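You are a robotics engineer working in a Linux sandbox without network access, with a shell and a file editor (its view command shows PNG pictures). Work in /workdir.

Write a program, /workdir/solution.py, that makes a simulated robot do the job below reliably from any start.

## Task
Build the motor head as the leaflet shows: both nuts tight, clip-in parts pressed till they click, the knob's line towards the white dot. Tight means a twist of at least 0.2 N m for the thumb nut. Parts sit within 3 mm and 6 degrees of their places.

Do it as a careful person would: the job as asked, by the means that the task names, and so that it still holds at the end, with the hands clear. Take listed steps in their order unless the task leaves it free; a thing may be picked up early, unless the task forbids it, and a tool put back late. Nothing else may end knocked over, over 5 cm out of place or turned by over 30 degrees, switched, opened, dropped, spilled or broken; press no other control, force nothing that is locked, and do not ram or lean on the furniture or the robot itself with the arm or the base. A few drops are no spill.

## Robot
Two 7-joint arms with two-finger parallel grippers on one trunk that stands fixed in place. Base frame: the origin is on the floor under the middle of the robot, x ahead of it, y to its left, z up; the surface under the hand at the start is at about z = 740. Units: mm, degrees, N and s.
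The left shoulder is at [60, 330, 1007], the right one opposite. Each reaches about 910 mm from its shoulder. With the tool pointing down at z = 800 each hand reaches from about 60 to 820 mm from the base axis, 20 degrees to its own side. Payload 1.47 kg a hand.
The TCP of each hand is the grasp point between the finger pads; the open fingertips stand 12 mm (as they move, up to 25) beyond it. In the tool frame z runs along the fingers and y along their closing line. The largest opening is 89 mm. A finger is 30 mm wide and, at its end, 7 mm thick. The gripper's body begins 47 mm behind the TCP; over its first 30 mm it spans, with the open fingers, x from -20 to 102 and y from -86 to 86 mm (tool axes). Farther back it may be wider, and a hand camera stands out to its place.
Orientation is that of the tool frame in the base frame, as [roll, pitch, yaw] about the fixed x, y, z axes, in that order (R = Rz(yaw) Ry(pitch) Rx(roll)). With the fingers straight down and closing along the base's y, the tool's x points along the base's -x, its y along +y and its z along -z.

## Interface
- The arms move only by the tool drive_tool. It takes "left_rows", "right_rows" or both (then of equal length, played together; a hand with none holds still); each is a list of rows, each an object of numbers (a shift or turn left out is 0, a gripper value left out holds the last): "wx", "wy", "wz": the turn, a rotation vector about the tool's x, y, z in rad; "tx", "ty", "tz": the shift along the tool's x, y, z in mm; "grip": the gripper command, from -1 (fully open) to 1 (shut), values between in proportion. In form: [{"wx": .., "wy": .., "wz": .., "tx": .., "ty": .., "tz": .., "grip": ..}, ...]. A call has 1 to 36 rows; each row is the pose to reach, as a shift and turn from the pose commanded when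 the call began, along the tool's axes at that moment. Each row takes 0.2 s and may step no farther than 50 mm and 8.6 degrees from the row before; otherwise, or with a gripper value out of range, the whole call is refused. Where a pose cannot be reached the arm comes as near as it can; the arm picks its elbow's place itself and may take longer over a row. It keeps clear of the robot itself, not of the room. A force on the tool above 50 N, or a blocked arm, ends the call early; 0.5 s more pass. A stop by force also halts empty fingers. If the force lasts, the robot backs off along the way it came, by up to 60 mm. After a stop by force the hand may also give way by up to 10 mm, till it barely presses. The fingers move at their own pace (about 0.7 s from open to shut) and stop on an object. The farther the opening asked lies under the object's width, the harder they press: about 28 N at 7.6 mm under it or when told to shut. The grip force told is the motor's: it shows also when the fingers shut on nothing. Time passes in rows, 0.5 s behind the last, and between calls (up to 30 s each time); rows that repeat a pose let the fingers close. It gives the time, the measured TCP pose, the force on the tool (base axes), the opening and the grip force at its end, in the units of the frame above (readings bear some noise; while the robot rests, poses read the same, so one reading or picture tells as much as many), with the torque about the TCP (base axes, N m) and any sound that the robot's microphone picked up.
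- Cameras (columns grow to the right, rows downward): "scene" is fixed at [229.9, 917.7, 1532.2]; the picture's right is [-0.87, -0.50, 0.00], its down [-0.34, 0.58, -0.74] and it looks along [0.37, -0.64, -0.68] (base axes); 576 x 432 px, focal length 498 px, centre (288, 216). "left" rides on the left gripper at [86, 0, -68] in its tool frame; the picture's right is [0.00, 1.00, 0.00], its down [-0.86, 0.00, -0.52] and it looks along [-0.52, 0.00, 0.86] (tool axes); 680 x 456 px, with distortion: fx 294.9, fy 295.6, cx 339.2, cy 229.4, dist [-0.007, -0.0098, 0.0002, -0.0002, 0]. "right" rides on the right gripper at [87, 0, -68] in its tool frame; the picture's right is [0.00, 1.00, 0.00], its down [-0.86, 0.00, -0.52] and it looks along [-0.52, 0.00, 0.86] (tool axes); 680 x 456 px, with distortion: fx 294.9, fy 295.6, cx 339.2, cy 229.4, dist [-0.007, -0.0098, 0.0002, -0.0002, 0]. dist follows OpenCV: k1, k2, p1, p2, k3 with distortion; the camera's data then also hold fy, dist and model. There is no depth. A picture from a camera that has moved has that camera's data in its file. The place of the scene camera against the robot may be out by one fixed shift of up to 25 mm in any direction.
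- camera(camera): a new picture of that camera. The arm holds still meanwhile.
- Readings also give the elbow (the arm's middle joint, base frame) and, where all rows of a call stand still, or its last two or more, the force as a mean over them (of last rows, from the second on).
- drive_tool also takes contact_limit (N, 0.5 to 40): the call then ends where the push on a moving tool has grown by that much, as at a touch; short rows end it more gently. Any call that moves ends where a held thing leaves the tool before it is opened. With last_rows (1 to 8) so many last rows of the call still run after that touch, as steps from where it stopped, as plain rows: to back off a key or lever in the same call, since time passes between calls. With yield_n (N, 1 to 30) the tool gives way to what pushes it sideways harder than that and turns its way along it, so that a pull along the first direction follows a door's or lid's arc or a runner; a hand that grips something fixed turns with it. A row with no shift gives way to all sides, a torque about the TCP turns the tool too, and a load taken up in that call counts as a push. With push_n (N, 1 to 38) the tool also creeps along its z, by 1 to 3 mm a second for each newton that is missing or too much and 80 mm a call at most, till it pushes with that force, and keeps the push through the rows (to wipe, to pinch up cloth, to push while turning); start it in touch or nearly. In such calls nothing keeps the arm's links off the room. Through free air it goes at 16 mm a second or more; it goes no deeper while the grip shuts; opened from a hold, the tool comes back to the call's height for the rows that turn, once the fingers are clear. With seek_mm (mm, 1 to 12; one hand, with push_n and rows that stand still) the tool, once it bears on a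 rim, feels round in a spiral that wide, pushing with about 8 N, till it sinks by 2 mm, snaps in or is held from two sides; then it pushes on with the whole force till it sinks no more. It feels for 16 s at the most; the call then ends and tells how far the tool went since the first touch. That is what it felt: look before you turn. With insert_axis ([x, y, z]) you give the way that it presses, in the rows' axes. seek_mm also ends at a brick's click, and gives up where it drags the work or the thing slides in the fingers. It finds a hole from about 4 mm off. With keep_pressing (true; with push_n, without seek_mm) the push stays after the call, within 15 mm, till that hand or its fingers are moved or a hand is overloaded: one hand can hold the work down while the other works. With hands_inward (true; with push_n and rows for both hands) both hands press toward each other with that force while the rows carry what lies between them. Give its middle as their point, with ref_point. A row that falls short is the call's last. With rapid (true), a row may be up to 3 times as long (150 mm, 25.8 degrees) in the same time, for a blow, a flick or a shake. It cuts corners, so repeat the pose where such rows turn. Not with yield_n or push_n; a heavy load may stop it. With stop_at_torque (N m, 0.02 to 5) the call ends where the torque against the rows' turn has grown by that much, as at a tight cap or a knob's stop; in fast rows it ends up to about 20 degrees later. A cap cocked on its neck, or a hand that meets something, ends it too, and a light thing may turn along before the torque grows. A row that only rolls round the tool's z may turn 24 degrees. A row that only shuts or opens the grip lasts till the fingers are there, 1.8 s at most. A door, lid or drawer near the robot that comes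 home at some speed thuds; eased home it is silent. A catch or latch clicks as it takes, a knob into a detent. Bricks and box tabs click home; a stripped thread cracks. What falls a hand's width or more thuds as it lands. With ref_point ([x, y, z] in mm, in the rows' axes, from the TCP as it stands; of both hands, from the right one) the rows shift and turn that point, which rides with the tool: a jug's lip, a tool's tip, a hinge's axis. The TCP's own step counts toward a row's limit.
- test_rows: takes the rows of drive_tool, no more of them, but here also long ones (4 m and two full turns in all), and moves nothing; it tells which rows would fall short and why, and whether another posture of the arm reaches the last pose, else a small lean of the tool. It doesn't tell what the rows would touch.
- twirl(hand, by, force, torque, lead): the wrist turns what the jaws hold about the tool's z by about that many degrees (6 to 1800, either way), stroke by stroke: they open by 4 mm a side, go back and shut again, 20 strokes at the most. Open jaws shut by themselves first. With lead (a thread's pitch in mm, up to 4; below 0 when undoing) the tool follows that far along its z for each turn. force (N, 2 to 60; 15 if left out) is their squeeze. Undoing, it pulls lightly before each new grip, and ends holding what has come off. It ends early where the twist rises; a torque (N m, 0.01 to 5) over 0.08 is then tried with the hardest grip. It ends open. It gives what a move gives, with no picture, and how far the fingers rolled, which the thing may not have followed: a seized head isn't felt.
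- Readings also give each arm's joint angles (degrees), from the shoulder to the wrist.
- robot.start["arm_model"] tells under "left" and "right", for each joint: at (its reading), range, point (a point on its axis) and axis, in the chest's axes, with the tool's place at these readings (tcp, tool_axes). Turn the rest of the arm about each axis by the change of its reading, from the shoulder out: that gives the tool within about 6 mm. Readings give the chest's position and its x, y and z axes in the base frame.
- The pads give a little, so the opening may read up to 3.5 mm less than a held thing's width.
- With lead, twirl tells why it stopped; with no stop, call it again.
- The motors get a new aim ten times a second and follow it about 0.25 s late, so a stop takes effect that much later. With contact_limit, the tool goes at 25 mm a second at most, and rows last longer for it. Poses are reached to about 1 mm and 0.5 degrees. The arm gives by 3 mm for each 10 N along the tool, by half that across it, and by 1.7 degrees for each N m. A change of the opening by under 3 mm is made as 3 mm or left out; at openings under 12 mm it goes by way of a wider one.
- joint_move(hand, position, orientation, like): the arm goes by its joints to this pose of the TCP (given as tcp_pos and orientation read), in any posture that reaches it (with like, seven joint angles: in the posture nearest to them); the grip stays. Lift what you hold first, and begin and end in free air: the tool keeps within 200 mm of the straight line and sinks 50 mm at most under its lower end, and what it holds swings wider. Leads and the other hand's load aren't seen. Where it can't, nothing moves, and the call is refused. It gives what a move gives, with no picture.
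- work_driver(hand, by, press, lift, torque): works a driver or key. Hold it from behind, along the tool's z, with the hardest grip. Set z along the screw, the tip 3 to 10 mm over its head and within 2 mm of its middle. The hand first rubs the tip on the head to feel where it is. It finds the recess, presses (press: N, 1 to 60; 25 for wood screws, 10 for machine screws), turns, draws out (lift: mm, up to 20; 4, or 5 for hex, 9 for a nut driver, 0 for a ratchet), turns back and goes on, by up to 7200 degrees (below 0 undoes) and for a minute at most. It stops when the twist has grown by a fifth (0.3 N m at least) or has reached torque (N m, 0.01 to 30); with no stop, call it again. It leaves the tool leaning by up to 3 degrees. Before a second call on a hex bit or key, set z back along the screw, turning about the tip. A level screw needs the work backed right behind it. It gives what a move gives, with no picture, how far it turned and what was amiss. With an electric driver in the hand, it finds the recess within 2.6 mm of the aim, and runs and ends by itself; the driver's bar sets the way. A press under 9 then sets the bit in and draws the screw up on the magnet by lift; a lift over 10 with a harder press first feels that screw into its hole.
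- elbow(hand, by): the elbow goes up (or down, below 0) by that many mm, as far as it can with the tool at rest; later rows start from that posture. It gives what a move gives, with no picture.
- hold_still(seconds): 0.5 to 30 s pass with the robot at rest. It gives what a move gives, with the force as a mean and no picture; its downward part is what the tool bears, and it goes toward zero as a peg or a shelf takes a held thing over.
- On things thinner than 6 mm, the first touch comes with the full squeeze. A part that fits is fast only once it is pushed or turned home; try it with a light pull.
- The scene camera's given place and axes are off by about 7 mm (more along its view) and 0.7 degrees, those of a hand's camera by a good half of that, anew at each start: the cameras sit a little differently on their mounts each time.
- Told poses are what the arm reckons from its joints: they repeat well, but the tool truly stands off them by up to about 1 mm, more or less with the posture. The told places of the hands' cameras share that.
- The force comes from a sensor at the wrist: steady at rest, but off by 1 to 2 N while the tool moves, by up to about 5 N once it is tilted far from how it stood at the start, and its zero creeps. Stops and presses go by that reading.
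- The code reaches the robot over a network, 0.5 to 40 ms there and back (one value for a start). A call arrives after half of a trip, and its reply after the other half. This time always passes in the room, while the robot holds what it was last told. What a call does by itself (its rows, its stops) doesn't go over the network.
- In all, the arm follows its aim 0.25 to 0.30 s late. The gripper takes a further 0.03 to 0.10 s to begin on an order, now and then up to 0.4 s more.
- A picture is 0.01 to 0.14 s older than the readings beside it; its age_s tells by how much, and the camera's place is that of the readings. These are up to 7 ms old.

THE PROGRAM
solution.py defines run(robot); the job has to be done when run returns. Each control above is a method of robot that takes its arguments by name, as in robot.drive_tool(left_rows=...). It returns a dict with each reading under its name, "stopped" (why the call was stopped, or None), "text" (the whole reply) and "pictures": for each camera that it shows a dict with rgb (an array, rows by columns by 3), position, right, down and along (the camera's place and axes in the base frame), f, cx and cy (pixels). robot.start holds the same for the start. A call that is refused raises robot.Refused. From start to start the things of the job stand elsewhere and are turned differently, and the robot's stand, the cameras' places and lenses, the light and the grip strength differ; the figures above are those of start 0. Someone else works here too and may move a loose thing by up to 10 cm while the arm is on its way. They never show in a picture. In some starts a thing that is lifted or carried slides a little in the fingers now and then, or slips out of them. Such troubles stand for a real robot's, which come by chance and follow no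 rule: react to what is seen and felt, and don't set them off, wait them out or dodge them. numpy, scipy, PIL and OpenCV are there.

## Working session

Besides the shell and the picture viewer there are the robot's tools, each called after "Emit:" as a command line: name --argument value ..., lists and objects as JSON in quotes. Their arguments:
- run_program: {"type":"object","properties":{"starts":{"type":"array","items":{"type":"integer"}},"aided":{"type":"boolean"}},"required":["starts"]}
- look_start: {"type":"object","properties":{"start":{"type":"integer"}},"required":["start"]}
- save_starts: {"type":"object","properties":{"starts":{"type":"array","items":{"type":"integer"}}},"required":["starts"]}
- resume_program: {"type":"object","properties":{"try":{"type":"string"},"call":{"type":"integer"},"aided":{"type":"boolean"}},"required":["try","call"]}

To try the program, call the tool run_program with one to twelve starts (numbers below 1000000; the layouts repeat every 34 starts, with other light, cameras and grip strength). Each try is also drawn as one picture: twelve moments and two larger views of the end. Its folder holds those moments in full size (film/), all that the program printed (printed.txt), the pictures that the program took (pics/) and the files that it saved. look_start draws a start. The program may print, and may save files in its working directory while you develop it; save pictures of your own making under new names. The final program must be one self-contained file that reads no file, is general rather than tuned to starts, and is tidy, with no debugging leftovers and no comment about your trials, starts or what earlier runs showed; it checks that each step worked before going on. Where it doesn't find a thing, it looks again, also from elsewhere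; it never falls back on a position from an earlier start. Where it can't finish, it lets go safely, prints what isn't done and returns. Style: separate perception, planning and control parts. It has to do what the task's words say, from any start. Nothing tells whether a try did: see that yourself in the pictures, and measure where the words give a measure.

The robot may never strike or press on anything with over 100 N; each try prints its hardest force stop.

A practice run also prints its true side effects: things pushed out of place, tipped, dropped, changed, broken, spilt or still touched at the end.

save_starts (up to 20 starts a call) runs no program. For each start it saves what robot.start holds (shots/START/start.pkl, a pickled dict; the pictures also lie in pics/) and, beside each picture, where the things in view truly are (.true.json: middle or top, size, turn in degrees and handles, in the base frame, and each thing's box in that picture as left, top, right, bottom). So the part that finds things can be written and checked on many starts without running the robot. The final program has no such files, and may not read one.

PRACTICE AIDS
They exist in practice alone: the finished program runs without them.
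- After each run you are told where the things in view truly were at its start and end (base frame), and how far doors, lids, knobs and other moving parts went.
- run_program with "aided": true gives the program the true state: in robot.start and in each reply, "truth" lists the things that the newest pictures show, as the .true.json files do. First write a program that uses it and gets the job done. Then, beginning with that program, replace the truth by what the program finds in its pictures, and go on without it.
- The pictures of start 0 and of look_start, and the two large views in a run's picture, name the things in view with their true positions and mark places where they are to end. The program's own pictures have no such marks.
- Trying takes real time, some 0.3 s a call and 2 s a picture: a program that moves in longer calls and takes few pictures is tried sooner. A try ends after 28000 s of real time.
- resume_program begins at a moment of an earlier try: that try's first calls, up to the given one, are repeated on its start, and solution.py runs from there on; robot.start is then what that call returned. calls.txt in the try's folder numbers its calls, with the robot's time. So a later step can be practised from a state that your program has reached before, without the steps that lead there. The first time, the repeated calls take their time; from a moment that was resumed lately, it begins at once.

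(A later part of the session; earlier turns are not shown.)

```bash
cd /workdir && cat src/40_planning*
```

```text
# ======================================================================================
# Planning
# ======================================================================================

# ---- The arms ----

HANDS = ("left", "right")
SIDE = {"left": -1, "right": 1}
SHOULDER = {hand: np.array([60.0, -330.0 * SIDE[hand], 1007.0]) for hand in HANDS}
UPPER_ARM, FOREARM, WRIST_TO_TCP = np.array([52.5, 0, 293]), np.array([-77.5, 0, 342.5]), np.array([-76, 0, 246.8])
JOINT_RANGE = np.array([(-175, 175), (-116, 118), (-175, 175), (23, 181), (-175, 175), (-95, 178), (-175, 175)], float)
HALF_TURN = np.diag([-1.0, -1.0, 1.0])
ARM_RADIUS = 58


def nearest_hand(point):
    return min(HANDS, key=lambda hand: np.linalg.norm(point - SHOULDER[hand]))


def spins(axis, radians):
    """Rotation matrices about the y or the z axis."""
    i, j, k = {"y": (2, 0, 1), "z": (0, 1, 2)}[axis]
    matrices = np.zeros(np.shape(radians) + (3, 3))
    matrices[..., i, i] = matrices[..., j, j] = np.cos(radians)
    matrices[..., j, i], matrices[..., i, j], matrices[..., k, k] = np.sin(radians), -np.sin(radians), 1
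    return matrices


def joint_signs(hand):
    return np.where(np.arange(7) % 2, 1, SIDE[hand])


def forward(hand, joints):
    """The tool's poses, the elbows and the wrists for rows of joint angles."""
    q = np.moveaxis(np.radians(joints * joint_signs(hand)), -1, 0)
    axes = spins("z", q[0]) @ spins("y", q[1]) @ spins("z", q[2])
    elbows, axes = SHOULDER[hand] + axes @ UPPER_ARM, axes @ spins("y", q[3])
    wrists, axes = elbows + axes @ FOREARM, axes @ spins("z", q[4]) @ spins("y", q[5])
    tools = np.tile(np.eye(4), axes.shape[:-2] + (1, 1))
    tools[..., :3, :3], tools[..., :3, 3] = axes @ spins("z", q[6]) @ HALF_TURN, wrists + axes @ WRIST_TO_TCP
    return tools, elbows, wrists


def postures(hand, tools, step):
    """The ways to reach each pose, for steps of the last joint: whose pose it is, joint angles, elbow and wrist."""
    rolls = np.radians(np.arange(-162, 163, step))
    owner, q7 = (a.ravel() for a in np.meshgrid(np.arange(len(tools)), rolls, indexing="ij"))
    last = tools[owner, :3, :3] @ HALF_TURN @ spins("z", -q7)
    reach = tools[owner, :3, 3] - SHOULDER[hand] - last @ WRIST_TO_TCP
    upper, fore = np.linalg.norm(UPPER_ARM), np.linalg.norm(FOREARM)
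    bend = (dot(reach, reach) - upper ** 2 - fore ** 2) / (2 * upper * fore)
    q4 = np.arccos(np.clip(bend, -1, 1)) + np.arctan2(*UPPER_ARM[::2]) - np.arctan2(*FOREARM[::2])
    span, seen = spins("y", -q4) @ UPPER_ARM + FOREARM, np.einsum("nji,nj->ni", last, reach)
    flex = span[:, 2] / np.hypot(seen[:, 0], seen[:, 2])
    possible = (np.abs(bend) < 1) & (np.abs(flex) < 1)
    owner, q7, last, reach, q4, span, seen, flex = (a[possible] for a in (owner, q7, last, reach, q4, span, seen, flex))
    ways = []
    for wrist_way in (1, -1):
        q6 = np.arctan2(-seen[:, 0], seen[:, 2]) + wrist_way * np.arccos(flex)
        axes = last @ spins("y", -q6)
        local = np.einsum("nji,nj->ni", axes, reach)
        q5 = np.arctan2(span[:, 1], span[:, 0]) - np.arctan2(local[:, 1], local[:, 0])
        axes = axes @ spins("z", -q5) @ spins("y", -q4)
        for s in (1, -1):
            q = np.stack([np.arctan2(s * axes[:, 1, 2], s * axes[:, 0, 2]), s * np.arccos(np.clip(axes[:, 2, 2], -1, 1)),
                          np.arctan2(s * axes[:, 2, 1], -s * axes[:, 2, 0]), q4, q5, q6, q7], 1)
            joints = (np.degrees(q) * joint_signs(hand) + 180) % 360 - 180
            ways.append((owner, joints, SHOULDER[hand] + axes @ UPPER_ARM, SHOULDER[hand] + reach))
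    return [np.concatenate(column) for column in zip(*ways)]


def forearm_lift(relief, elbows, wrists):
    """How much higher forearms would have to be to clear what is on the table."""
    points = wrists[..., None, :] + np.linspace(0, 1, 7)[:, None] * (elbows - wrists)[..., None, :]
    return relief.lift(points - ARM_RADIUS * Z, ARM_RADIUS)


def best_postures(hand, tools, relief, step=3, like=None):
    """For each pose the easiest posture, or one like a given one, and its strain (inf if there is none)."""
    owner, joints, elbows, wrists = postures(hand, tools, step)
    room = np.minimum(joints - JOINT_RANGE[:, 0], JOINT_RANGE[:, 1] - joints)
    arm = unit(wrists - SHOULDER[hand])
    elbow_side = elbows - SHOULDER[hand] - dot(elbows - SHOULDER[hand], arm)[:, None] * arm
    swivel = np.degrees(np.arccos(np.clip(dot(unit(elbow_side), unit(Z - arm[:, 2:] * arm)), -1, 1)))
    outside = np.linalg.norm((wrists - SHOULDER[hand])[:, :2], axis=1)
    strain = ((np.maximum(40 - room, 0) ** 2).sum(1) / 100 + (swivel / 25) ** 2 + np.abs(joints[:, 2:5:2]).sum(1) / 60
              + np.maximum(260 - outside, 0) / 20 + np.clip(15 - joints[:, 5], 0, 20) / 8)
    fit = (room.min(1) > 12) & (swivel < 70) & (outside > 150) & (np.abs(joints[:, 2:5:2]).max(1) < 125)
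    fit[fit] = forearm_lift(relief, elbows[fit], wrists[fit]) < -5
    rank = strain if like is None else strain + np.abs(joints - like).sum(1) / 8
    order = np.flatnonzero(fit)[np.argsort(-rank[fit])]
    chosen, strains = np.zeros((len(tools), 7)), np.full(len(tools), np.inf)
    chosen[owner[order]], strains[owner[order]] = joints[order], strain[order]
    return chosen, strains


def posture_for(hand, tool, relief, like=None):
    joints, strains = best_postures(hand, tool[None], relief, 1, like)
    return joints[0] if np.isfinite(strains[0]) else None


# ---- Room for the hand ----

class Relief:
    """The height of the table and of some things on it, for each square mm. Before the table there is room below."""

    CORNER, SIZE, COARSE = np.array([100, -750]), (1100, 1800), 4

    def __init__(self, things, table):
        self.heights, self.widened = np.full(self.SIZE, TABLE_TOP, np.float32), {}
        if table is not None:
            self.heights[:int(table.low[0] - self.CORNER[0]) - 10] -= 60
        for thing in things:
            back = inverse(thing.pose)
            ray = np.where(np.abs(back[:3, 2]) < 1e-9, 1e-9, -back[:3, 2])
            for solid in thing.kind.shape.bulk:
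                hull = moved(thing.pose, solid.hull_points())[:, :2] - self.CORNER
                low, high = (np.clip(p, 0, self.SIZE).astype(int) for p in (hull.min(0) - 1, hull.max(0) + 2))
                if (high > low).all():
                    starts = ground_grid(low + self.CORNER, high + self.CORNER - 1, 1, 1500.0)
                    flat = moved(back, starts.reshape(-1, 3))
                    tops = 1500 - solid.hit(flat, np.broadcast_to(ray, flat.shape)).reshape(starts.shape[:2])
                    window = self.heights[low[0]:high[0], low[1]:high[1]]
                    np.maximum(window, tops, out=window)
        self.level = 25 + max([TABLE_TOP + DECK.shape.high[2]] + [
            moved(t.pose, t.kind.shape.hull)[:, 2].max() for t in things if t.kind is not LEAFLET])

    def lift(self, points, margin):
        """How much higher sets of points would have to be to clear all that lies within a margin around them."""
        cell = 1 if margin < 8 else self.COARSE
        if margin not in self.widened:
            steps = np.arange(-(margin // cell), margin // cell + 1)
            disc = (np.hypot(*np.meshgrid(steps, steps)) <= margin / cell + 0.3).astype(np.uint8)
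            blocks = cv2.dilate(self.heights, np.ones((cell, cell), np.uint8))[::cell, ::cell]
            self.widened[margin] = cv2.dilate(blocks, disc)
        heights = self.widened[margin]
        i, j = (np.clip((points[..., k] - self.CORNER[k]) / cell + 0.5, 0, heights.shape[k] - 1).astype(np.int32)
                for k in (0, 1))
        return (heights[i, j] - points[..., 2]).max(-1)


def relief_without(world, *left_out):
    return Relief(world.others(*left_out), world.table)


@functools.lru_cache(maxsize=None)
def hand_points(opening):
    """Points on the fingers' edges, and more sparsely on the rest of the hand, in the tool frame."""
    solids = hand_kind(round(opening)).shape.solids
    fingers = [s for s in solids if s.half[1] < 6.5]
    rest = [s for s in solids if s not in fingers]
    tips = np.vstack([np.r_[s.hull_points(), s.edge_samples(4)[:, :3]] for s in fingers])
    body = np.vstack([np.r_[s.edge_samples(16)[:, :3], s.surface_samples(18)[0], s.hull_points()[::3 if s.round else 1]]
                      for s in rest])
    return tips.astype(np.float32), body.astype(np.float32)


def underside(points, cell):
    """The lowest of the points over each square of a grid."""
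    points = points[np.argsort(points[:, 2])]
    return points[np.unique(np.floor(points[:, :2] / cell) @ (1, 4096), return_index=True)[1]]


def hand_lift(relief, rotation, positions, openings, margin):
    """How much higher a hand at each of some positions would have to be, to keep a margin from what is around."""
    tips, body = (np.vstack(sets) @ rotation.T.astype(np.float32) for sets in zip(*map(hand_points, openings)))
    positions = np.asarray(positions, np.float32)[..., None, :]
    return np.maximum(relief.lift(positions + underside(tips, 1.5), margin),
                      relief.lift(positions + underside(body, 7), 4 + 2 * margin) + 2 * margin)


def lowest_point(tool, opening, load):
    """The height of the lowest point of a hand and of its load (points in the tool frame)."""
    return moved(tool, np.vstack([*hand_points(opening), load]))[:, 2].min()


# ---- Grasps ----

PAD_HALF_WIDTH, PAD_LENGTH = 15.0, 36.0
TIGHT, ROOMY = 2, 5       # margins about the fingers


@dataclass(eq=False)
class Grasps:
    """Grasps of one kind with the same turn of the tool against the part: the tool's positions, and their costs."""
    grip: Grip
    rotation: np.ndarray
    positions: np.ndarray
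    costs: np.ndarray


def pad_places(grip, pitch):
    """Where the patch's middle may lie in the tool's x and z so that the pads hold well, and at what cost."""
    step = np.clip(np.hypot(*grip.patch) / 10, 1.5, 4)
    patch = np.array([(a, b) for a in spread(grip.patch[0] / 2, step) for b in spread(grip.patch[1] / 2, step / 2)])
    cosine, sine = np.cos(np.radians(pitch)), np.sin(np.radians(pitch))
    on_pad = patch @ np.array([[cosine, sine], [sine, -cosine]])
    tip, span = fingertip(grip.width), np.abs(on_pad).max(0)
    across = np.arange(0, PAD_HALF_WIDTH + span[0], 2 * step) if pitch % 180 or grip.axis is Z else np.array([0.0, 8.0])
    depths = np.arange(tip - 22, tip + span[1], step / (1 if pitch % 180 else 2))
    places = np.array([(x, z) for x in np.r_[across, -across[1:]] for z in depths])
    spots = places[:, None] + on_pad
    inset = np.minimum(np.minimum(PAD_HALF_WIDTH - np.abs(spots[..., 0]), tip - spots[..., 1]),
                       spots[..., 1] - tip + PAD_LENGTH)
    held = np.clip(inset, 0, 1)
    weights = held / np.maximum(held.sum(1, keepdims=True), 1e-9)
    middle = weights @ patch
    extent = np.sqrt(12 * np.maximum(weights @ dot(patch, patch) - dot(middle, middle), 0))
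    wanted, deepest = min(np.sqrt(12 * patch.var(0).sum()), 22), inset.max(1)
    costs = (12 * np.maximum(1 - extent / wanted, 0) + np.maximum(7 - deepest, 0) + 0.25 * np.abs(middle[:, 0])
             + 0.05 * np.abs(weights[:, None] @ spots)[:, 0, 0] + grip.penalty)
    good = (extent > min(4, 0.8 * wanted)) & (deepest > 3.4)
    return places[good], costs[good]


@functools.lru_cache(maxsize=None)
def grasps_of(kind):
    """All ways to hold a kind, in its own frame, leaving out those that its symmetries give."""
    found = []
    for grip, pitch in itertools.product(kind.grips, range(-165, 181, 15)):
        up = X if grip.axis is Z else Z
        centred = grip.axis is not Z and not np.any(grip.centre[:2])
        for side in (1,) if centred and (kind.order != 1 or grip.headings > 1) else (1, -1):
            if abs(pitch) > grip.steepest or grip.axis is Z and not 0 <= pitch < 360 / (kind.order or 360):
                continue
            y = side * grip.axis
            rotation = np.stack([np.cross(y, -up), y, -up], 1) @ turn(Y, pitch)[:3, :3]
            places, costs = pad_places(grip, pitch)
            positions = grip.centre - places @ rotation.T[::2]
            tips, body = (np.vstack(sets) @ rotation.T for sets in zip(*map(hand_points, grip.openings)))
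            body = body[np.linalg.norm(body + positions.mean(0) - kind.shape.centre, axis=1) < kind.shape.radius + 40]
            free = kind.shape.clearance(positions[:, None] + tips).min(1) > -1
            free &= kind.shape.clearance(positions[:, None] + body).min(1, initial=9) > 2.5
            for spin in spins("z", 2 * np.pi * np.arange(grip.headings) / grip.headings) if free.any() else ():
                found.append(Grasps(grip, spin @ rotation, positions[free] @ spin.T, costs[free]))
    return found


def handy(tool):
    """Whether a tool points no higher than level, with its fingers side by side and its camera not underneath."""
    return tool[2, 2] < 0.02 and abs(tool[2, 1]) < 0.3 and tool[2, 0] > -0.6


class Site:
    """A pose of a part, lying free or set into a base, with what it costs each hand to hold it there in each way."""

    def __init__(self, kind, place, relief, base=None, penalty=0.0):
        self.kind, self.pose, self.base = kind, place, base
        self.entry = kind.entry if base else 0.0
        families = grasps_of(kind)
        ends = np.cumsum([0] + [len(family.costs) for family in families])
        self.costs = np.full((len(HANDS), ends[-1]), np.inf)
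        self.tools, stances = np.zeros(self.costs.shape + (4, 4)), []
        for index, frame in itertools.product(range(len(families)), place @ np.array(kind.symmetries(24))):
            stance = self._stance(families[index], frame, relief)
            if stance is not None:
                stances.append((np.arange(ends[index], ends[index + 1]), *stance))
        if not stances:
            return
        typical = np.array([tools[costs.argmin()] for _, tools, costs in stances])
        headroom = 165 if base and kind in (MOTOR, COVER) else 45
        for h, hand in enumerate(HANDS):
            strains = np.maximum(*(best_postures(hand, shift(z=up) @ typical, relief)[1] for up in (0, headroom)))
            for (rows, tools, costs), strain in zip(stances, strains):
                better = costs + strain + penalty < self.costs[h, rows]
                self.costs[h, rows[better]] = (costs + strain + penalty)[better]
                self.tools[h, rows[better]] = tools[better]

    def _stance(self, family, frame, relief):
        """The tool's poses for some grasps and their costs. A part may be let go a gap above a seat that it has entered."""
        rotation = frame[:3, :3] @ family.rotation
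        tilt = 180 - lean(rotation)
        if not handy(rotation):
            return None
        positions = moved(frame, family.positions)
        screwed = self.kind is NUT and self.entry > 0
        allowed = 0.0 if screwed else max(self.entry - 4, 0)
        lift = hand_lift(relief, rotation, positions, family.grip.openings, TIGHT) + 1.2
< truncated lines 281-385 >
... * np.linalg.norm(grid - near, axis=2))
    merit[room < 12], spots = -np.inf, []
    for k in range(count):
        shared = merit - 0.3 * np.maximum(ranges[1] - 600, 0) * (k % 2)
        if np.isfinite(shared.max()):
            spots.append(grid[np.unravel_index(shared.argmax(), merit.shape)])
            merit[np.linalg.norm(grid - spots[-1], axis=2) < 70] = -np.inf
    return spots


def stops(kind, spot, relief):
    """Sites at a spot on the table where a part can be put down to be taken anew."""
    for rest in kind.rests + tuple(r for r in kind.rare_rests if abs(r[2, 2]) < 0.5):
        standing = rest is UPRIGHT
        span = 360 / (kind.order or 360) if standing else 180 if kind.reversible else 360
        for angle in np.arange(0, span, 30):
            place = shift(*spot[:2]) @ turn(Z, angle) @ kind.resting(rest)
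            yield Site(kind, place, relief, penalty=0 if standing else 2)


def plan_transfer(world, part, base, seat, left_out=()):
    """The first move of the cheapest chain of moves that brings a part to its seat; None if there is none."""
    kind, relief = part.kind, relief_without(world, part, *left_out)
    start, goal = Site(kind, part.pose, relief), Site(kind, base.pose @ seat, relief, base)
    if not (np.isfinite(start.costs).any() and np.isfinite(goal.costs).any()):
        return None
    total, best = link_costs(start, goal).min(), goal
    if total < 2.2 * STOP_COST:
        return link(part, start, goal)
    sites = [Site(kind, rack.pose @ nest, relief, rack, STOP_COST) for rack, nest in world.berths(kind, NESTS)
             if lodged(world, kind, rack.pose @ nest) is None]
    for spot in free_spots(kind, relief, world.table, part.centre, 6):
        sites += stops(kind, spot, relief)
        onward = [link_costs(site, goal).min() for site in sites]
        hopeful = [(sites[k], onward[k]) for k in np.argsort(onward)[:8]]
        for site, direct in zip(sites, onward):
            first = link_costs(start, site).min() + STOP_COST
            if first < total:
                rest = min([direct] + [link_costs(site, other).min() + STOP_COST + last for other, last in hopeful])
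                if first + rest < total:
                    best, total = site, first + rest
        if total < 4 * STOP_COST:
            break
    trace("plan", kind.name, total)
    return link(part, start, best) if np.isfinite(total) else None


def plan_set_down(world, transfer, grasp, keep_off=()):
    """A roomy place off the deck for a part in a grasp: in a usual way if that can be, else as it was taken; or None."""
    part, kind, relief = transfer.part, transfer.part.kind, relief_without(world, transfer.part)
    spots = free_spots(kind, relief, world.table, part.centre, 6, [*keep_off, *((d.centre, 190) for d in world.of(DECK))])
    usual = [kind.resting(rest) @ symmetry for rest in kind.rests for symmetry in kind.symmetries(24)]
    as_taken = [kind.resting(pose((transfer.take @ inverse(grasp))[:3, :3]))]
    for ways, spot in itertools.product((usual, as_taken), spots):
        tools = [shift(*spot[:2]) @ turn(Z, angle) @ way @ grasp
                 for way in ways if handy(way @ grasp) for angle in range(0, 360, 30)]
        tool = easiest(transfer.hand, tools, transfer.grip.openings, relief) if tools else None
        if tool is not None:
            return tool @ inverse(grasp)
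    return None


def plan_aside(world, part, keep_off=()):
    """A move that puts a part down at a roomy place; None if there is none."""
    transfer = plan_grasp(world, part)
    place = transfer and plan_set_down(world, transfer, inverse(part.pose) @ transfer.take, keep_off)
    return None if place is None else replace(transfer, place=place, base=None)


def blockers(world, part, base, seat):
    """Loose things without which a part could be brought to its seat."""
    ends = np.array([part.centre, (base.pose @ seat)[:3, 3]])
    others = [thing for thing in world.loose() if thing is not part]
    near = sorted(others, key=lambda thing: clearance(ends, [thing], 300).min() - thing.centre[2])[:6]
    for count in range(1, len(near) + 1):
        needed = near[:count]
        if plan_transfer(world, part, base, seat, needed):
            for thing in near[:count - 1]:
                fewer = [other for other in needed if other is not thing]
                needed = fewer if plan_transfer(world, part, base, seat, fewer) else needed
            return needed
    return []


def next_move(world, parts, base, seat):
    """The next move towards having one of some parts in a seat: of that part, or of what is in its way."""
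    parts = sorted(parts, key=lambda part: distance(part.pose, base.pose @ seat))
    direct = (plan_transfer(world, part, base, seat) for part in parts)
    clearing = (plan_aside(world, blocker, [(part.centre, 150)])
                for part in parts for blocker in blockers(world, part, base, seat))
    freeing = (plan_aside(world, part, [(part.centre, 40)]) for part in parts)
    return next(filter(None, itertools.chain(direct, clearing, freeing)), None)


# ---- Making ready ----

VERTICAL_REACH = 690.0  # from the shoulder, with the tool straight down over the cover
LONGEST_DRAG = 42.0     # of the deck, in all
WELL_RADIUS, HOOK_GAP = 66.5, 8.0


@dataclass(eq=False)
class Drag:
    """A pull at the wall of the deck's well with the shut fingertips."""
    deck: Thing
    hand: str
    hook: np.ndarray  # the tool's pose in the well, a gap short of the wall
    way: np.ndarray


def finished_build(deck):
    """All parts as they will sit on a deck, in the order of the steps."""
    frames, parts = {DECK: deck.pose}, []
    for kind, base_kind, seat in STEPS:
        frames[kind] = frames[base_kind] @ seat
        parts.append(Thing(kind, frames[kind]))
    return parts


def boxed_in(world, deck):
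    """The loose parts that couldn't be taken any more when their turn has come."""
    loose, build = world.loose(), finished_build(deck)
    for part in loose:
        if np.linalg.norm(part.centre - deck.centre) < 290 and part.kind.shape.radius < 100:
            earlier = itertools.takewhile(lambda thing: thing.kind is not part.kind, build)
            if not np.isfinite(Site(part.kind, part.pose, Relief([*world.others(*loose), *earlier], world.table)).costs).any():
                yield part


def hooking_pose(hand, deck, way, relief):
    """The pose in which the shut fingers stand in the deck's well, near its wall on one side; None if there is none."""
    frame, tools = shift(*moved(deck.pose, (0, 0, WELL_FLOOR + 9))) @ turn(Z, heading(way)), []
    for tilt, angle in itertools.product((0, -12, -24), range(0, 360, 15)):
        attitude = turn(Y, tilt) @ turn(Z, angle) @ turn(X, 180)
        tips = moved(attitude, hand_points(0)[0])
        sunk = tips[tips[:, 2] < tips[:, 2].min() + 9]
        at_wall = (np.sqrt(WELL_RADIUS ** 2 - sunk[:, 1] ** 2) - sunk[:, 0]).min()
        start, near = (frame @ shift(at_wall - gap, 0, -tips[:, 2].min()) @ attitude for gap in (HOOK_GAP, 4))
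        if hand_lift(relief, near[:3, :3], near[:3, 3], (0,), 0) < 0:
            tools.append(start)
    return easiest(hand, tools, (0,), relief) if tools else None


def plan_drag(world, deck, wanted, dragged):
    """The next move towards shifting the deck about some way: the drag, or a move of what is in its way; or None."""
    hand, relief, options = nearest_hand(deck.centre), relief_without(world), []
    for angle in (0, 15, -15, 30, -30, 45, -45):
        length = min(np.linalg.norm(wanted) / np.cos(np.radians(angle)), LONGEST_DRAG)
        way = turn(Z, angle)[:3, :3] @ unit(wanted) * length
        swept = moved(deck.pose, DECK.shape.points[::3]) + np.linspace(0.2, 1.1, 5)[:, None, None] * way
        hit = [thing for thing in world.others(*world.built()) if clearance(swept, [thing], 5).min() < 3]
        if all(thing in world.loose() for thing in hit) and np.linalg.norm(dragged + way) < LONGEST_DRAG + 1:
            hook = hooking_pose(hand, deck, way, relief)
            options += [(len(hit) + abs(angle) / 25, Drag(deck, hand, hook, way), hit)] if hook is not None else []
    if not options:
        return None
    _, drag, hit = min(options, key=lambda option: option[0])
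    return plan_aside(world, hit[0]) if hit else drag


def next_chore(world, deck, dragged):
    """The next move towards having no part boxed in and all seats within reach; None if there is none to be made."""
    for part in boxed_in(world, deck):
        move = plan_aside(world, part) or plan_drag(world, deck, 18 * unit((deck.centre - part.centre) * (1, 1, 0)), dragged)
        if move:
            return move
    seats = np.array([part.pose[:3, 3] for part in finished_build(deck) if part.kind is not POST])
    farthest = max((SHOULDER[nearest_hand(deck.centre)] - seats) * (1, 1, 0), key=np.linalg.norm)
    excess = np.linalg.norm(farthest) - VERTICAL_REACH
    return plan_drag(world, deck, excess * unit(farthest), dragged) if excess > 5 else None


# ---- Pressing, looking and getting there ----

def easiest(hand, tools, openings, relief, like=None):
    """Of some poses of the tool the most upright one with room around it and little strain; None if none will do."""
    joints, strains = best_postures(hand, np.array(tools), relief, like=like)
    costs = strains + [(180 - lean(tool)) / 2 for tool in tools] + (0 if like is None else np.abs(joints - like).sum(1) / 60)
    best, least = None, np.inf
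    for k in np.argsort(costs):
        if costs[k] >= least:
            break
        tight, roomy = (hand_lift(relief, tools[k][:3, :3], tools[k][:3, 3], openings, m) for m in (TIGHT, ROOMY))
        if tight < 0.5 and costs[k] + 3 * (roomy > 0) < least:
            best, least = tools[k], costs[k] + 3 * (roomy > 0)
    return best


def pressing_pose(hand, point, opening, relief, like):
    """The pose in which the fingertips bear on a point from above; None if there is none."""
    tools = []
    for tilt, angle in itertools.product((0, 15, -15, 30), range(0, 360, 15)):
        edge = shift(15.5 * np.sign(tilt), 0, -fingertip(opening))
        tools.append(shift(*point) @ turn(Z, angle) @ turn(X, 180) @ turn(Y, tilt) @ edge)
    return easiest(hand, tools, (opening,), relief, like)


def next_offset(misses):
    """Where to feel next for a part's place: near where it was seen, off earlier misses, and towards the deeper ones."""
    spots = ground_grid((-5, -5), (5, 5), 0.25, 0).reshape(-1, 3)
    merit = -dot(spots, spots) / (2 * 1.6 ** 2)
    for offset, height in misses:
        square = dot(spots - offset, spots - offset)
        depth = np.clip(np.median([h for _, h in misses]) - height, -1, 2)
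        merit += np.log(1 - 0.97 * np.exp(-square / (2 * 0.75 ** 2))) + 0.7 * depth * np.exp(-square / (2 * 1.5 ** 2))
    return spots[merit.argmax()]


CAMERA_IN_TOOL = pose(Rotation.from_matrix([[0, -0.857, -0.516], [1, 0, 0], [0, -0.516, 0.857]]).as_matrix(), (86.5, 0, -68))


def looking_pose(eye, target, bearing):
    """The tool's pose in which its camera looks at a target, with the picture's top towards a bearing."""
    along, top = unit(np.subtract(target, eye, dtype=float)), turn(Z, bearing)[:3, 0]
    down = unit(dot(top, along) * along - top)
    return pose(np.stack([np.cross(down, along), down, along], 1), eye) @ inverse(CAMERA_IN_TOOL)


def viewpoint(hand, point, side, relief, like):
    """A pose at the height of travel whose camera sees a place from about one side; None if there is none."""
    inward, height = unit((SHOULDER[hand] - point) * (1, 1, 0)), relief.level + 125 - point[2]
    pulls, bearings = np.array(list(itertools.product((0, 60, 130, 220, -80), range(0, 360, 30)))).T
    tools = np.array([looking_pose(point + 110 * turn(Z, side)[:3, 0] + pull * inward + height * Z, point, bearing)
                      for pull, bearing in zip(pulls, bearings)])
    joints, strains = best_postures(hand, tools, relief, like=like)
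    costs = strains + np.abs(joints - like).sum(1) / 60 + np.abs(pulls) / 12
    for k in np.argsort(costs)[:np.isfinite(costs).sum()]:
        if hand_lift(relief, tools[k][:3, :3], tools[k][:3, 3], (OPEN,), 12) < -10:
            return tools[k]
    return None


def parking_pose(hand):
    return shift(270, -620 * SIDE[hand], 1080) @ turn(Z, -55 * SIDE[hand]) @ turn(X, 180)


def ladder(hand, tool, opening, load, relief, like=None):
    """Poses from a tool's pose up to the height of travel, as straight up as the arm can go, and the top's posture."""
    rise = max(relief.level - lowest_point(tool, opening, load), 0)
    inward, rungs = unit((SHOULDER[hand] - tool[:3, 3]) * (1, 1, 0)), []
    for height in np.linspace(0, rise, 2 + int(rise / 45)):
        for pull in (0, 8, 16, 30, 50, 80, -20, -50) if height else (0,):
            rung = shift(*(height * Z + pull * inward)) @ tool
            joints = posture_for(hand, rung, relief, like)
            if joints is not None:
                rungs.append(rung)
                like = joints
                break
        else:
            rungs.append(shift(z=height) @ tool)
    return rungs, like


def route(hand, start, goal, opening, load, relief, splits=3):
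    """Postures that lead to a goal posture such that the moves by the joints between them stay high and straight."""
    shares = np.linspace(0, 1, 21)[:, None]
    tools, elbows, wrists = forward(hand, start + shares * (goal - start))
    points = np.vstack([hand_points(opening)[0][::8], hand_points(opening)[1][::4], load])
    swept, places = points @ tools[:, :3, :3].transpose(0, 2, 1) + tools[:, None, :3, 3], tools[:, :3, 3]
    chord = places[0] + shares * (places[-1] - places[0])
    lifts = np.maximum(relief.lift(swept, 20) + 12, forearm_lift(relief, elbows, wrists) + 10)
    lifts = np.maximum(lifts, relief.level - 15 - swept[..., 2].min(1))
    tilts = np.array([180 - lean(tool) for tool in tools])
    good = (lifts.max() <= max(lifts[0], lifts[-1], 0) + 2 and np.linalg.norm(places - chord, axis=1).max() < 130
            and places[:, 2].min() > places[[0, -1], 2].min() - 30 and tilts.max() < tilts[[0, -1]].max() + 12)
    if good or not splits:
        return [goal]
    middle = tools[10].copy()
    if tilts[10] > tilts[[0, -1]].max():
        middle = turn(unit(np.cross(middle[:3, 2], -Z)), tilts[10] - tilts[[0, -1]].mean()) @ middle
    for outward, extra in itertools.product((0.5, 1, 0, -0.5), (8, 40, 80)):
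        middle[:3, 3] = chord[10] + outward * (places[10] - chord[10]) * (1, 1, 0)
        middle[2, 3] += extra + max(relief.level - lowest_point(middle, opening, load), 0)
        via = posture_for(hand, middle, relief, (start + goal) / 2) if relief.lift(moved(middle, points), 20) < -20 else None
        if via is not None and np.abs(via - (start + goal) / 2).max() < 60:
            return [*route(hand, start, via, opening, load, relief, splits - 1),
                    *route(hand, via, goal, opening, load, relief, splits - 1)]
    return [goal]
```

```bash
cd /workdir; cat devtail.py 2>/dev/null | head -150
```

```text
# ---------------- dev tail ----------------
import pickle, time, os, traceback
cv2.setNumThreads(1)
np.set_printoptions(precision=2, suppress=True, linewidth=200)
_log = open('log.txt', 'a'); _n = {'calls': 0, 'img': 0, 't': 0}
KINDS = {k.name: k for k in list(globals().values()) if isinstance(k, Kind)}
def _w(*a): print(*a, file=_log, flush=True)
def _delta(a, b, frame=np.eye(4)):
    R = frame[:3, :3].T
    return 'd%s r%s' % (R @ (b.centre - a.centre), np.degrees(R @ rotation_vector(b.pose @ inverse(a.pose))))
def _img(v, things, tag):
    _n['img'] += 1; s = 1.5
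    im = cv2.resize(v.image.astype(np.uint8)[..., ::-1], None, fx=s, fy=s, interpolation=cv2.INTER_CUBIC)
    for t in things:
        f = find_edges(v, t, 1)
        if f is not None:
            for p in (v.project(f[0])[0] + .5) * s - .5: cv2.circle(im, (int(p[0] * 8), int(p[1] * 8)), 5, (255, 255, 0), -1, cv2.LINE_AA, 3)
    name = 'i%03d_%s' % (_n['img'], tag.replace(' ', '_').replace("'", ''))
    cv2.imwrite(name + '.jpg', im, [1, 88]); return name
def _state(W):
    return dict(cams={h: (c.offset, c.pivot, c.table_tone) for h, c in W.cameras.items()}, table=W.table and (W.table.low, W.table.high),
                things=[(t.kind.name, t.pose, W.seats.get(t)) for t in W.things])
def _restore(W, d):
    for h, c in d['cams'].items(): W.cameras[h].offset, W.cameras[h].pivot, W.cameras[h].table_tone = c
    W.table = Table(*d['table']); W.things = []
    for n, p, s in d['things']:
        W.things.append(Thing(KINDS[n], p))
        if s is not None: W.seats[W.things[-1]] = s
    order = [k for k, _, _ in STEPS]; W.seats = dict(sorted(W.seats.items(), key=lambda kv: order.index(kv[0].kind)))
NAMES = {'head deck': DECK, 'motor gasket': GASKET, 'built motor': MOTOR, 'motor mount': MOUNT, 'exhaust filter': FILTER, 'head cover': COVER, 'air filter pad': PAD, 'silencer block': SILENCER, 'cord post': POST, 'speed board': BOARD, 'round capacitor': CAPACITOR, 'square relay': RELAY, 'thumb nut': NUT, 'red rocker': ROCKER, 'pilot lens': LAMP, 'speed knob': KNOB, 'air grille': CAP, 'clip-in handle': HANDLE}
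def _truth(job, part, held=False):
    """logs (aided runs only) where the part and anything that differs from the model truly is"""
    if 'truth' not in job.arm.robot.start: return
    r = job.arm.robot.camera(camera='scene'); _n['calls'] += 1; W = job.world
    tr = r['truth']; tr = tr['things'] if isinstance(tr, dict) else tr
    deck = [x for x in tr if x['name'] == 'head deck']
    for x in tr:
        k = NAMES.get(x['name']); c = np.array(x.get('centre') or x.get('top'), float); ts = W.of(k) if k else []
        if not k: continue
        t = min(ts, key=lambda t: np.linalg.norm(t.centre - c), default=None)
        if held:
            if t is part: _w(' HELD', k.name, 'true-model in tool', (job.arm.tool[:3, :3].T @ (c - t.centre)).round(1), 'tilt %.0f/%.0f yaw %.1f/%.1f' % (x['tilt'], lean(t.pose), x['yaw'], heading(t.pose[:3, 0])))
        elif t is None or t is part or np.linalg.norm(t.centre - c) > 5:
            rel = turn(Z, -deck[0]['yaw'])[:3, :3] @ (c - deck[0]['centre']) + (0, 0, 78 - k.shape.centre[2]) if deck else c
            _w(' TRUE' if t is part else ' DIFF', k.name, c, 'in deck', rel.round(1), 'yaw %.1f tilt %.1f' % ((x['yaw'] - (deck[0]['yaw'] if deck else 0) + 180) % 360 - 180, x['tilt']), 'model off', t and (t.centre - c).round(1))
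def trace(tag, *a):
    if tag == 'call':
        arm, control, args, r = a; _n['calls'] += 1; _n['t'] = r.get('time', _n['t'])
        if control == 'camera':
            p = dict(r['pictures'][arm.hand]); p['rgb'] = cv2.imencode('.png', p['rgb'])[1]
            pickle.dump(dict(pic=p, hand=arm.hand, tool=arm.tool, opening=arm.opening, world=_state(arm.world), held=arm.part and arm.world.things.index(arm.part)), open('c%04d.pkl' % _n['calls'], 'wb'))
            _w('  #%d camera' % _n['calls']); return
        rows = args.get(arm.hand + '_rows'); x = ''
        if rows: x = '%dr %s' % (len(rows), ' '.join('%s=%.2f' % kv for kv in rows[-1].items() if abs(kv[1]) > .004 or kv[0] == 'grip')) + ' ' + ' '.join('%s=%s' % kv for kv in args.items() if 'rows' not in kv[0])
        if control == 'joint_move': x = 'dq%.0f' % np.abs(arm.joints - args['like']).max()
        extra = [l for l in r['text'].split('\n') if not re.match(r'(left|right)[_ ]|time|chest|truth', l) and 'as much as was asked' not in l and l.strip()]
        _w('  #%d %.0fs %s %s %s p%s F%s w%.1f %s %s' % (_n['calls'], _n['t'], arm.hand[0], control[:5], x, arm.tool[:3, 3], arm.reading('ft_force'), arm.reading('grip_width'), 'STOP' if r['stopped'] else '', ' | '.join(extra)[:300]))
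    elif tag == 'track':
        t, f, views = a; _w(' track', t.kind.name, 'q%.1f s%.2f' % (f.quality, f.support), _delta(t, f.thing), _img(views[-1], [f.thing], t.kind.name))
    elif tag == 'hand':
        t, k, o, v = a; _w(' hand', t.kind.name, *['q%.1f s%.2f %s;' % (f.quality, f.support, _delta(t, f.thing, v.hand.pose)) for f in (k, o)], _img(v, [k.thing], 'hand'))
    elif tag == 'after':
        t, job, seat = a; _truth(job, t)
    elif tag == 'SETBACK':
        _w('SETBACK', str(a[0])[:200], 'call', _n['calls']); _truth(a[1], None)
    elif tag == 'peck':
        n, aim, tool, off, gap = a; R = turn(Z, 90 - heading(tool[:3, 1]))[:3, :3]
        _w(' peck', n, 'aim', (R @ (aim - tool)[:3, 3])[:2], 'at', R @ off, 'gap %.1f' % gap)
    elif tag == 'find':
        f = a[1]
        if f is None or f.quality < 3.2 or f.support < .55: _w(' find', a[0], f and 'q%.1f s%.2f %s' % (f.quality, f.support, f.thing.centre))
    elif tag == 'transfer':
        tr = a[0]; t = tr.part; put = tr.place @ inverse(t.pose) @ tr.take
        _w('TRANSFER', t.kind.name, t.centre, 'lean %.0f %s tilt %.0f>%.0f w%.0f%s to %s' % (lean(t.pose), tr.hand, 180 - lean(tr.take), 180 - lean(put), tr.grip.width, ' PINCH' if tr.grip.patch is None else '', tr.base.kind.name if tr.base else 'table %s' % tr.place[:3, 3]))
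    elif tag == 'gone':
        if a[2] > .15 * a[1] + 3: _w(' gone?', a[0].kind.name, a[1], a[2])
    elif tag == 'refind':
        f = a[1]; _w(' refind', a[0], f and 'q%.1f s%.2f %s lean %.0f %s' % (f.quality, f.support, f.thing.centre, lean(f.thing.pose), _img(a[2][0], [f.thing], 'refind')))
    elif tag == 'hold':
        job, f, change = a; _w(' hold', f.thing.kind.name, 'change %.2f s%.2f q%.1f dw%.1f' % (change, f.support, f.quality, job.arm.width - job.arm.held_width)); _truth(job, job.arm.part, True)
    elif tag == 'step':
        _w('STEP', a[0], STEPS[a[0]][0].name, 'call', _n['calls'], 'sim %.0f cpu %.0f' % (_n['t'], time.process_time()))
        pickle.dump(dict(_state(a[1].world), calls=_n['calls']), open('step%02d.pkl' % a[0], 'wb'))
    else: _w(' ' + tag, *[round(float(x), 2) if isinstance(x, (float, np.floating)) else x for x in a])
RESUME = None
def run(robot):
    job = Job(robot)
    try:
        if RESUME:
            d = pickle.load(open('/workdir/%s/step%02d.pkl' % RESUME, 'rb')); _restore(job.world, d); _n['calls'] = d['calls']
            job.arms['left'].call('hold_still', seconds=0.5); job.stirred = RESUME[1] == 0
        left = job.build(); print('left', len(left)); _w('LEFT', len(left)); _truth(job, None)
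    except Exception: _w(traceback.format_exc()); raise
    finally: _w('END sim %.0f cpu %.0f' % (_n['t'], time.process_time()))
```

```bash
cd /workdir && sed -n 278,390p src/40_planning.py
```

```text
        screwed = self.kind is NUT and self.entry > 0
        allowed = 0.0 if screwed else max(self.entry - 4, 0)
        lift = hand_lift(relief, rotation, positions, family.grip.openings, TIGHT) + 1.2
        free = lift <= allowed
        if screwed:
            free &= (tilt < 1) & (np.linalg.norm(family.positions[:, :2], axis=1) < 0.1)
        if not free.any():
            return None
        gaps, cramped = np.maximum(lift, 0), np.zeros(len(lift))
        cramped[free] = hand_lift(relief, rotation, positions[free], family.grip.openings, ROOMY) + 2.5 - gaps[free]
        shallow = np.maximum(min(self.entry, 9) - self.entry + gaps, 0)
        costs = ((tilt / 30) ** 2 + 15 * abs(rotation[2, 1]) + np.clip(cramped, 0, 4) + 2 * shallow
                 + np.minimum(gaps, 1) + 0.1 * gaps)
        tools = np.tile(pose(rotation), (len(positions), 1, 1))
        tools[:, :3, 3] = positions
        return tools, np.where(free, costs, np.inf)


@dataclass(eq=False)
class Transfer:
    """One move of a part by one hand."""
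    part: Thing
    hand: str
    grip: Grip
    take: np.ndarray          # the tool's pose at the part
    place: np.ndarray = None  # the part's pose at its goal
    base: Thing = None        # what it is set into there


def link_costs(start, goal):
    return start.costs + goal.costs + np.concatenate([family.costs for family in grasps_of(start.kind)])


def link(part, start, goal):
    """The move from one site to another with the best grasp."""
    families, costs = grasps_of(part.kind), link_costs(start, goal)
    index = np.unravel_index(costs.argmin(), costs.shape)
    family = families[np.searchsorted(np.cumsum([len(f.costs) for f in families]), index[1], "right")]
    place = goal.tools[index] @ inverse(start.tools[index]) @ start.pose
    return Transfer(part, HANDS[index[0]], family.grip, start.tools[index], place, goal.base)


def plan_grasp(world, part, base=None):
    """The best grasp on a part where it is, or a rough one if there is no room for a proper one; else None."""
    relief = relief_without(world, part)
    site = Site(part.kind, part.pose, relief, base)
    return link(part, site, site) if np.isfinite(site.costs).any() else plan_pinch(part, relief)


def plan_pinch(part, relief):
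    """A grasp from straight above on whatever sticks out farthest, which may be askew to the part; or None."""
    surface, options = moved(part.pose, np.r_[part.kind.shape.points, part.kind.shape.hull]), []
    for angle in range(0, 360, 3):
        rotation = (turn(Z, angle) @ turn(X, 180))[:3, :3]
        local = surface @ rotation
        ends = np.array([local[np.abs(local[:, 1] - end(local[:, 1])) < 1.5].mean(0) for end in (np.min, np.max)])
        grip, middle = Grip(Y, round(np.ptp(local[:, 1]))), ends.mean(0)
        skew = np.linalg.norm(ends[1, ::2] - ends[0, ::2]) / grip.width
        if grip.width > 70 or skew > 0.35:
            continue
        asides, depths = ground_grid((-12, 3), (12, 6), 1.5, 0).reshape(-1, 3).T[:2]
        insets = PAD_HALF_WIDTH - np.ptp(ends[:, 0]) / 2 - np.abs(asides)
        positions = np.c_[middle[0] + asides, middle[1] + 0 * asides,
                          ends[:, 2].max() + depths - fingertip(grip.width)] @ rotation.T
        tight, *roomy = (hand_lift(relief, rotation, positions, grip.openings, m) > -1.2 for m in (TIGHT, 3, 4))
        costs = np.where(tight | (insets < 2.5), np.inf, 15 * skew - np.minimum(insets, 7) - depths + 2 * sum(roomy))
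        options.append((costs.min(), pose(rotation, positions[costs.argmin()]), grip))
    if not options:
        return None
    costs, tools, grips = zip(*options)
    totals = np.array([costs + best_postures(hand, np.array(tools), relief)[1] for hand in HANDS])
    h, k = np.unravel_index(totals.argmin(), totals.shape)
    return Transfer(part, HANDS[h], grips[k], tools[k]) if np.isfinite(totals[h, k]) else None


def misfit(part, seat):
    """How far a part is off a seat: sideways, upwards and in angle."""
    offsets = [inverse(seat) @ part.pose @ symmetry for symmetry in part.kind.symmetries(1)]
    angles = [angle_between(offset, UPRIGHT) if part.kind.order else lean(offset) for offset in offsets]
    x, y, z = offsets[np.argmin(angles)][:3, 3]
    return np.hypot(x, y), z, min(angles)


def lodged(world, kind, seat):
    """A part that has entered a seat already, if there is one."""
    for part in world.loose():
        aside, height, angle = misfit(part, seat)
        if part.kind is kind and aside < 2.5 and abs(height) < kind.entry - 2 and angle < 6:
            return part
    return None


# ---- Moving a part to its seat, with stops on the way where one grasp won't do ----

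STOP_COST = 9.0


def free_spots(kind, relief, table, near, count, keep_off=()):
    """Roomy places on the table, well within reach, some way from each other, and off some (point, radius)."""
    bare = (relief.heights[::5, ::5] <= TABLE_TOP).astype(np.uint8)
    grid = ground_grid(Relief.CORNER, Relief.CORNER + Relief.SIZE - 5, 5, TABLE_TOP)
    size = np.linalg.norm(kind.shape.hull[:, :2] - kind.shape.centre[:2], axis=1).max()
    size = kind.shape.radius if kind.rare_rests or len(kind.rests) > 1 else size
    room = np.min([5 * cv2.distanceTransform(bare, cv2.DIST_L2, 5), table.inset(grid) - 20,
                   *(np.linalg.norm((grid - point)[..., :2], axis=2) - radius for point, radius in keep_off)], 0) - size
    ranges = np.array([np.linalg.norm((grid - SHOULDER[hand])[..., :2], axis=2) for hand in HANDS])
    merit = (np.minimum(room, 60) - 0.3 * np.maximum(ranges[0] - 560, 0) - 0.3 * np.maximum(380 - ranges.min(0), 0)
             - 0.03 * np.linalg.norm(grid - near, axis=2))
    merit[room < 12], spots = -np.inf, []
    for k in range(count):
        shared = merit - 0.3 * np.maximum(ranges[1] - 600, 0) * (k % 2)
        if np.isfinite(shared.max()):
            spots.append(grid[np.unravel_index(shared.argmax(), merit.shape)])
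```

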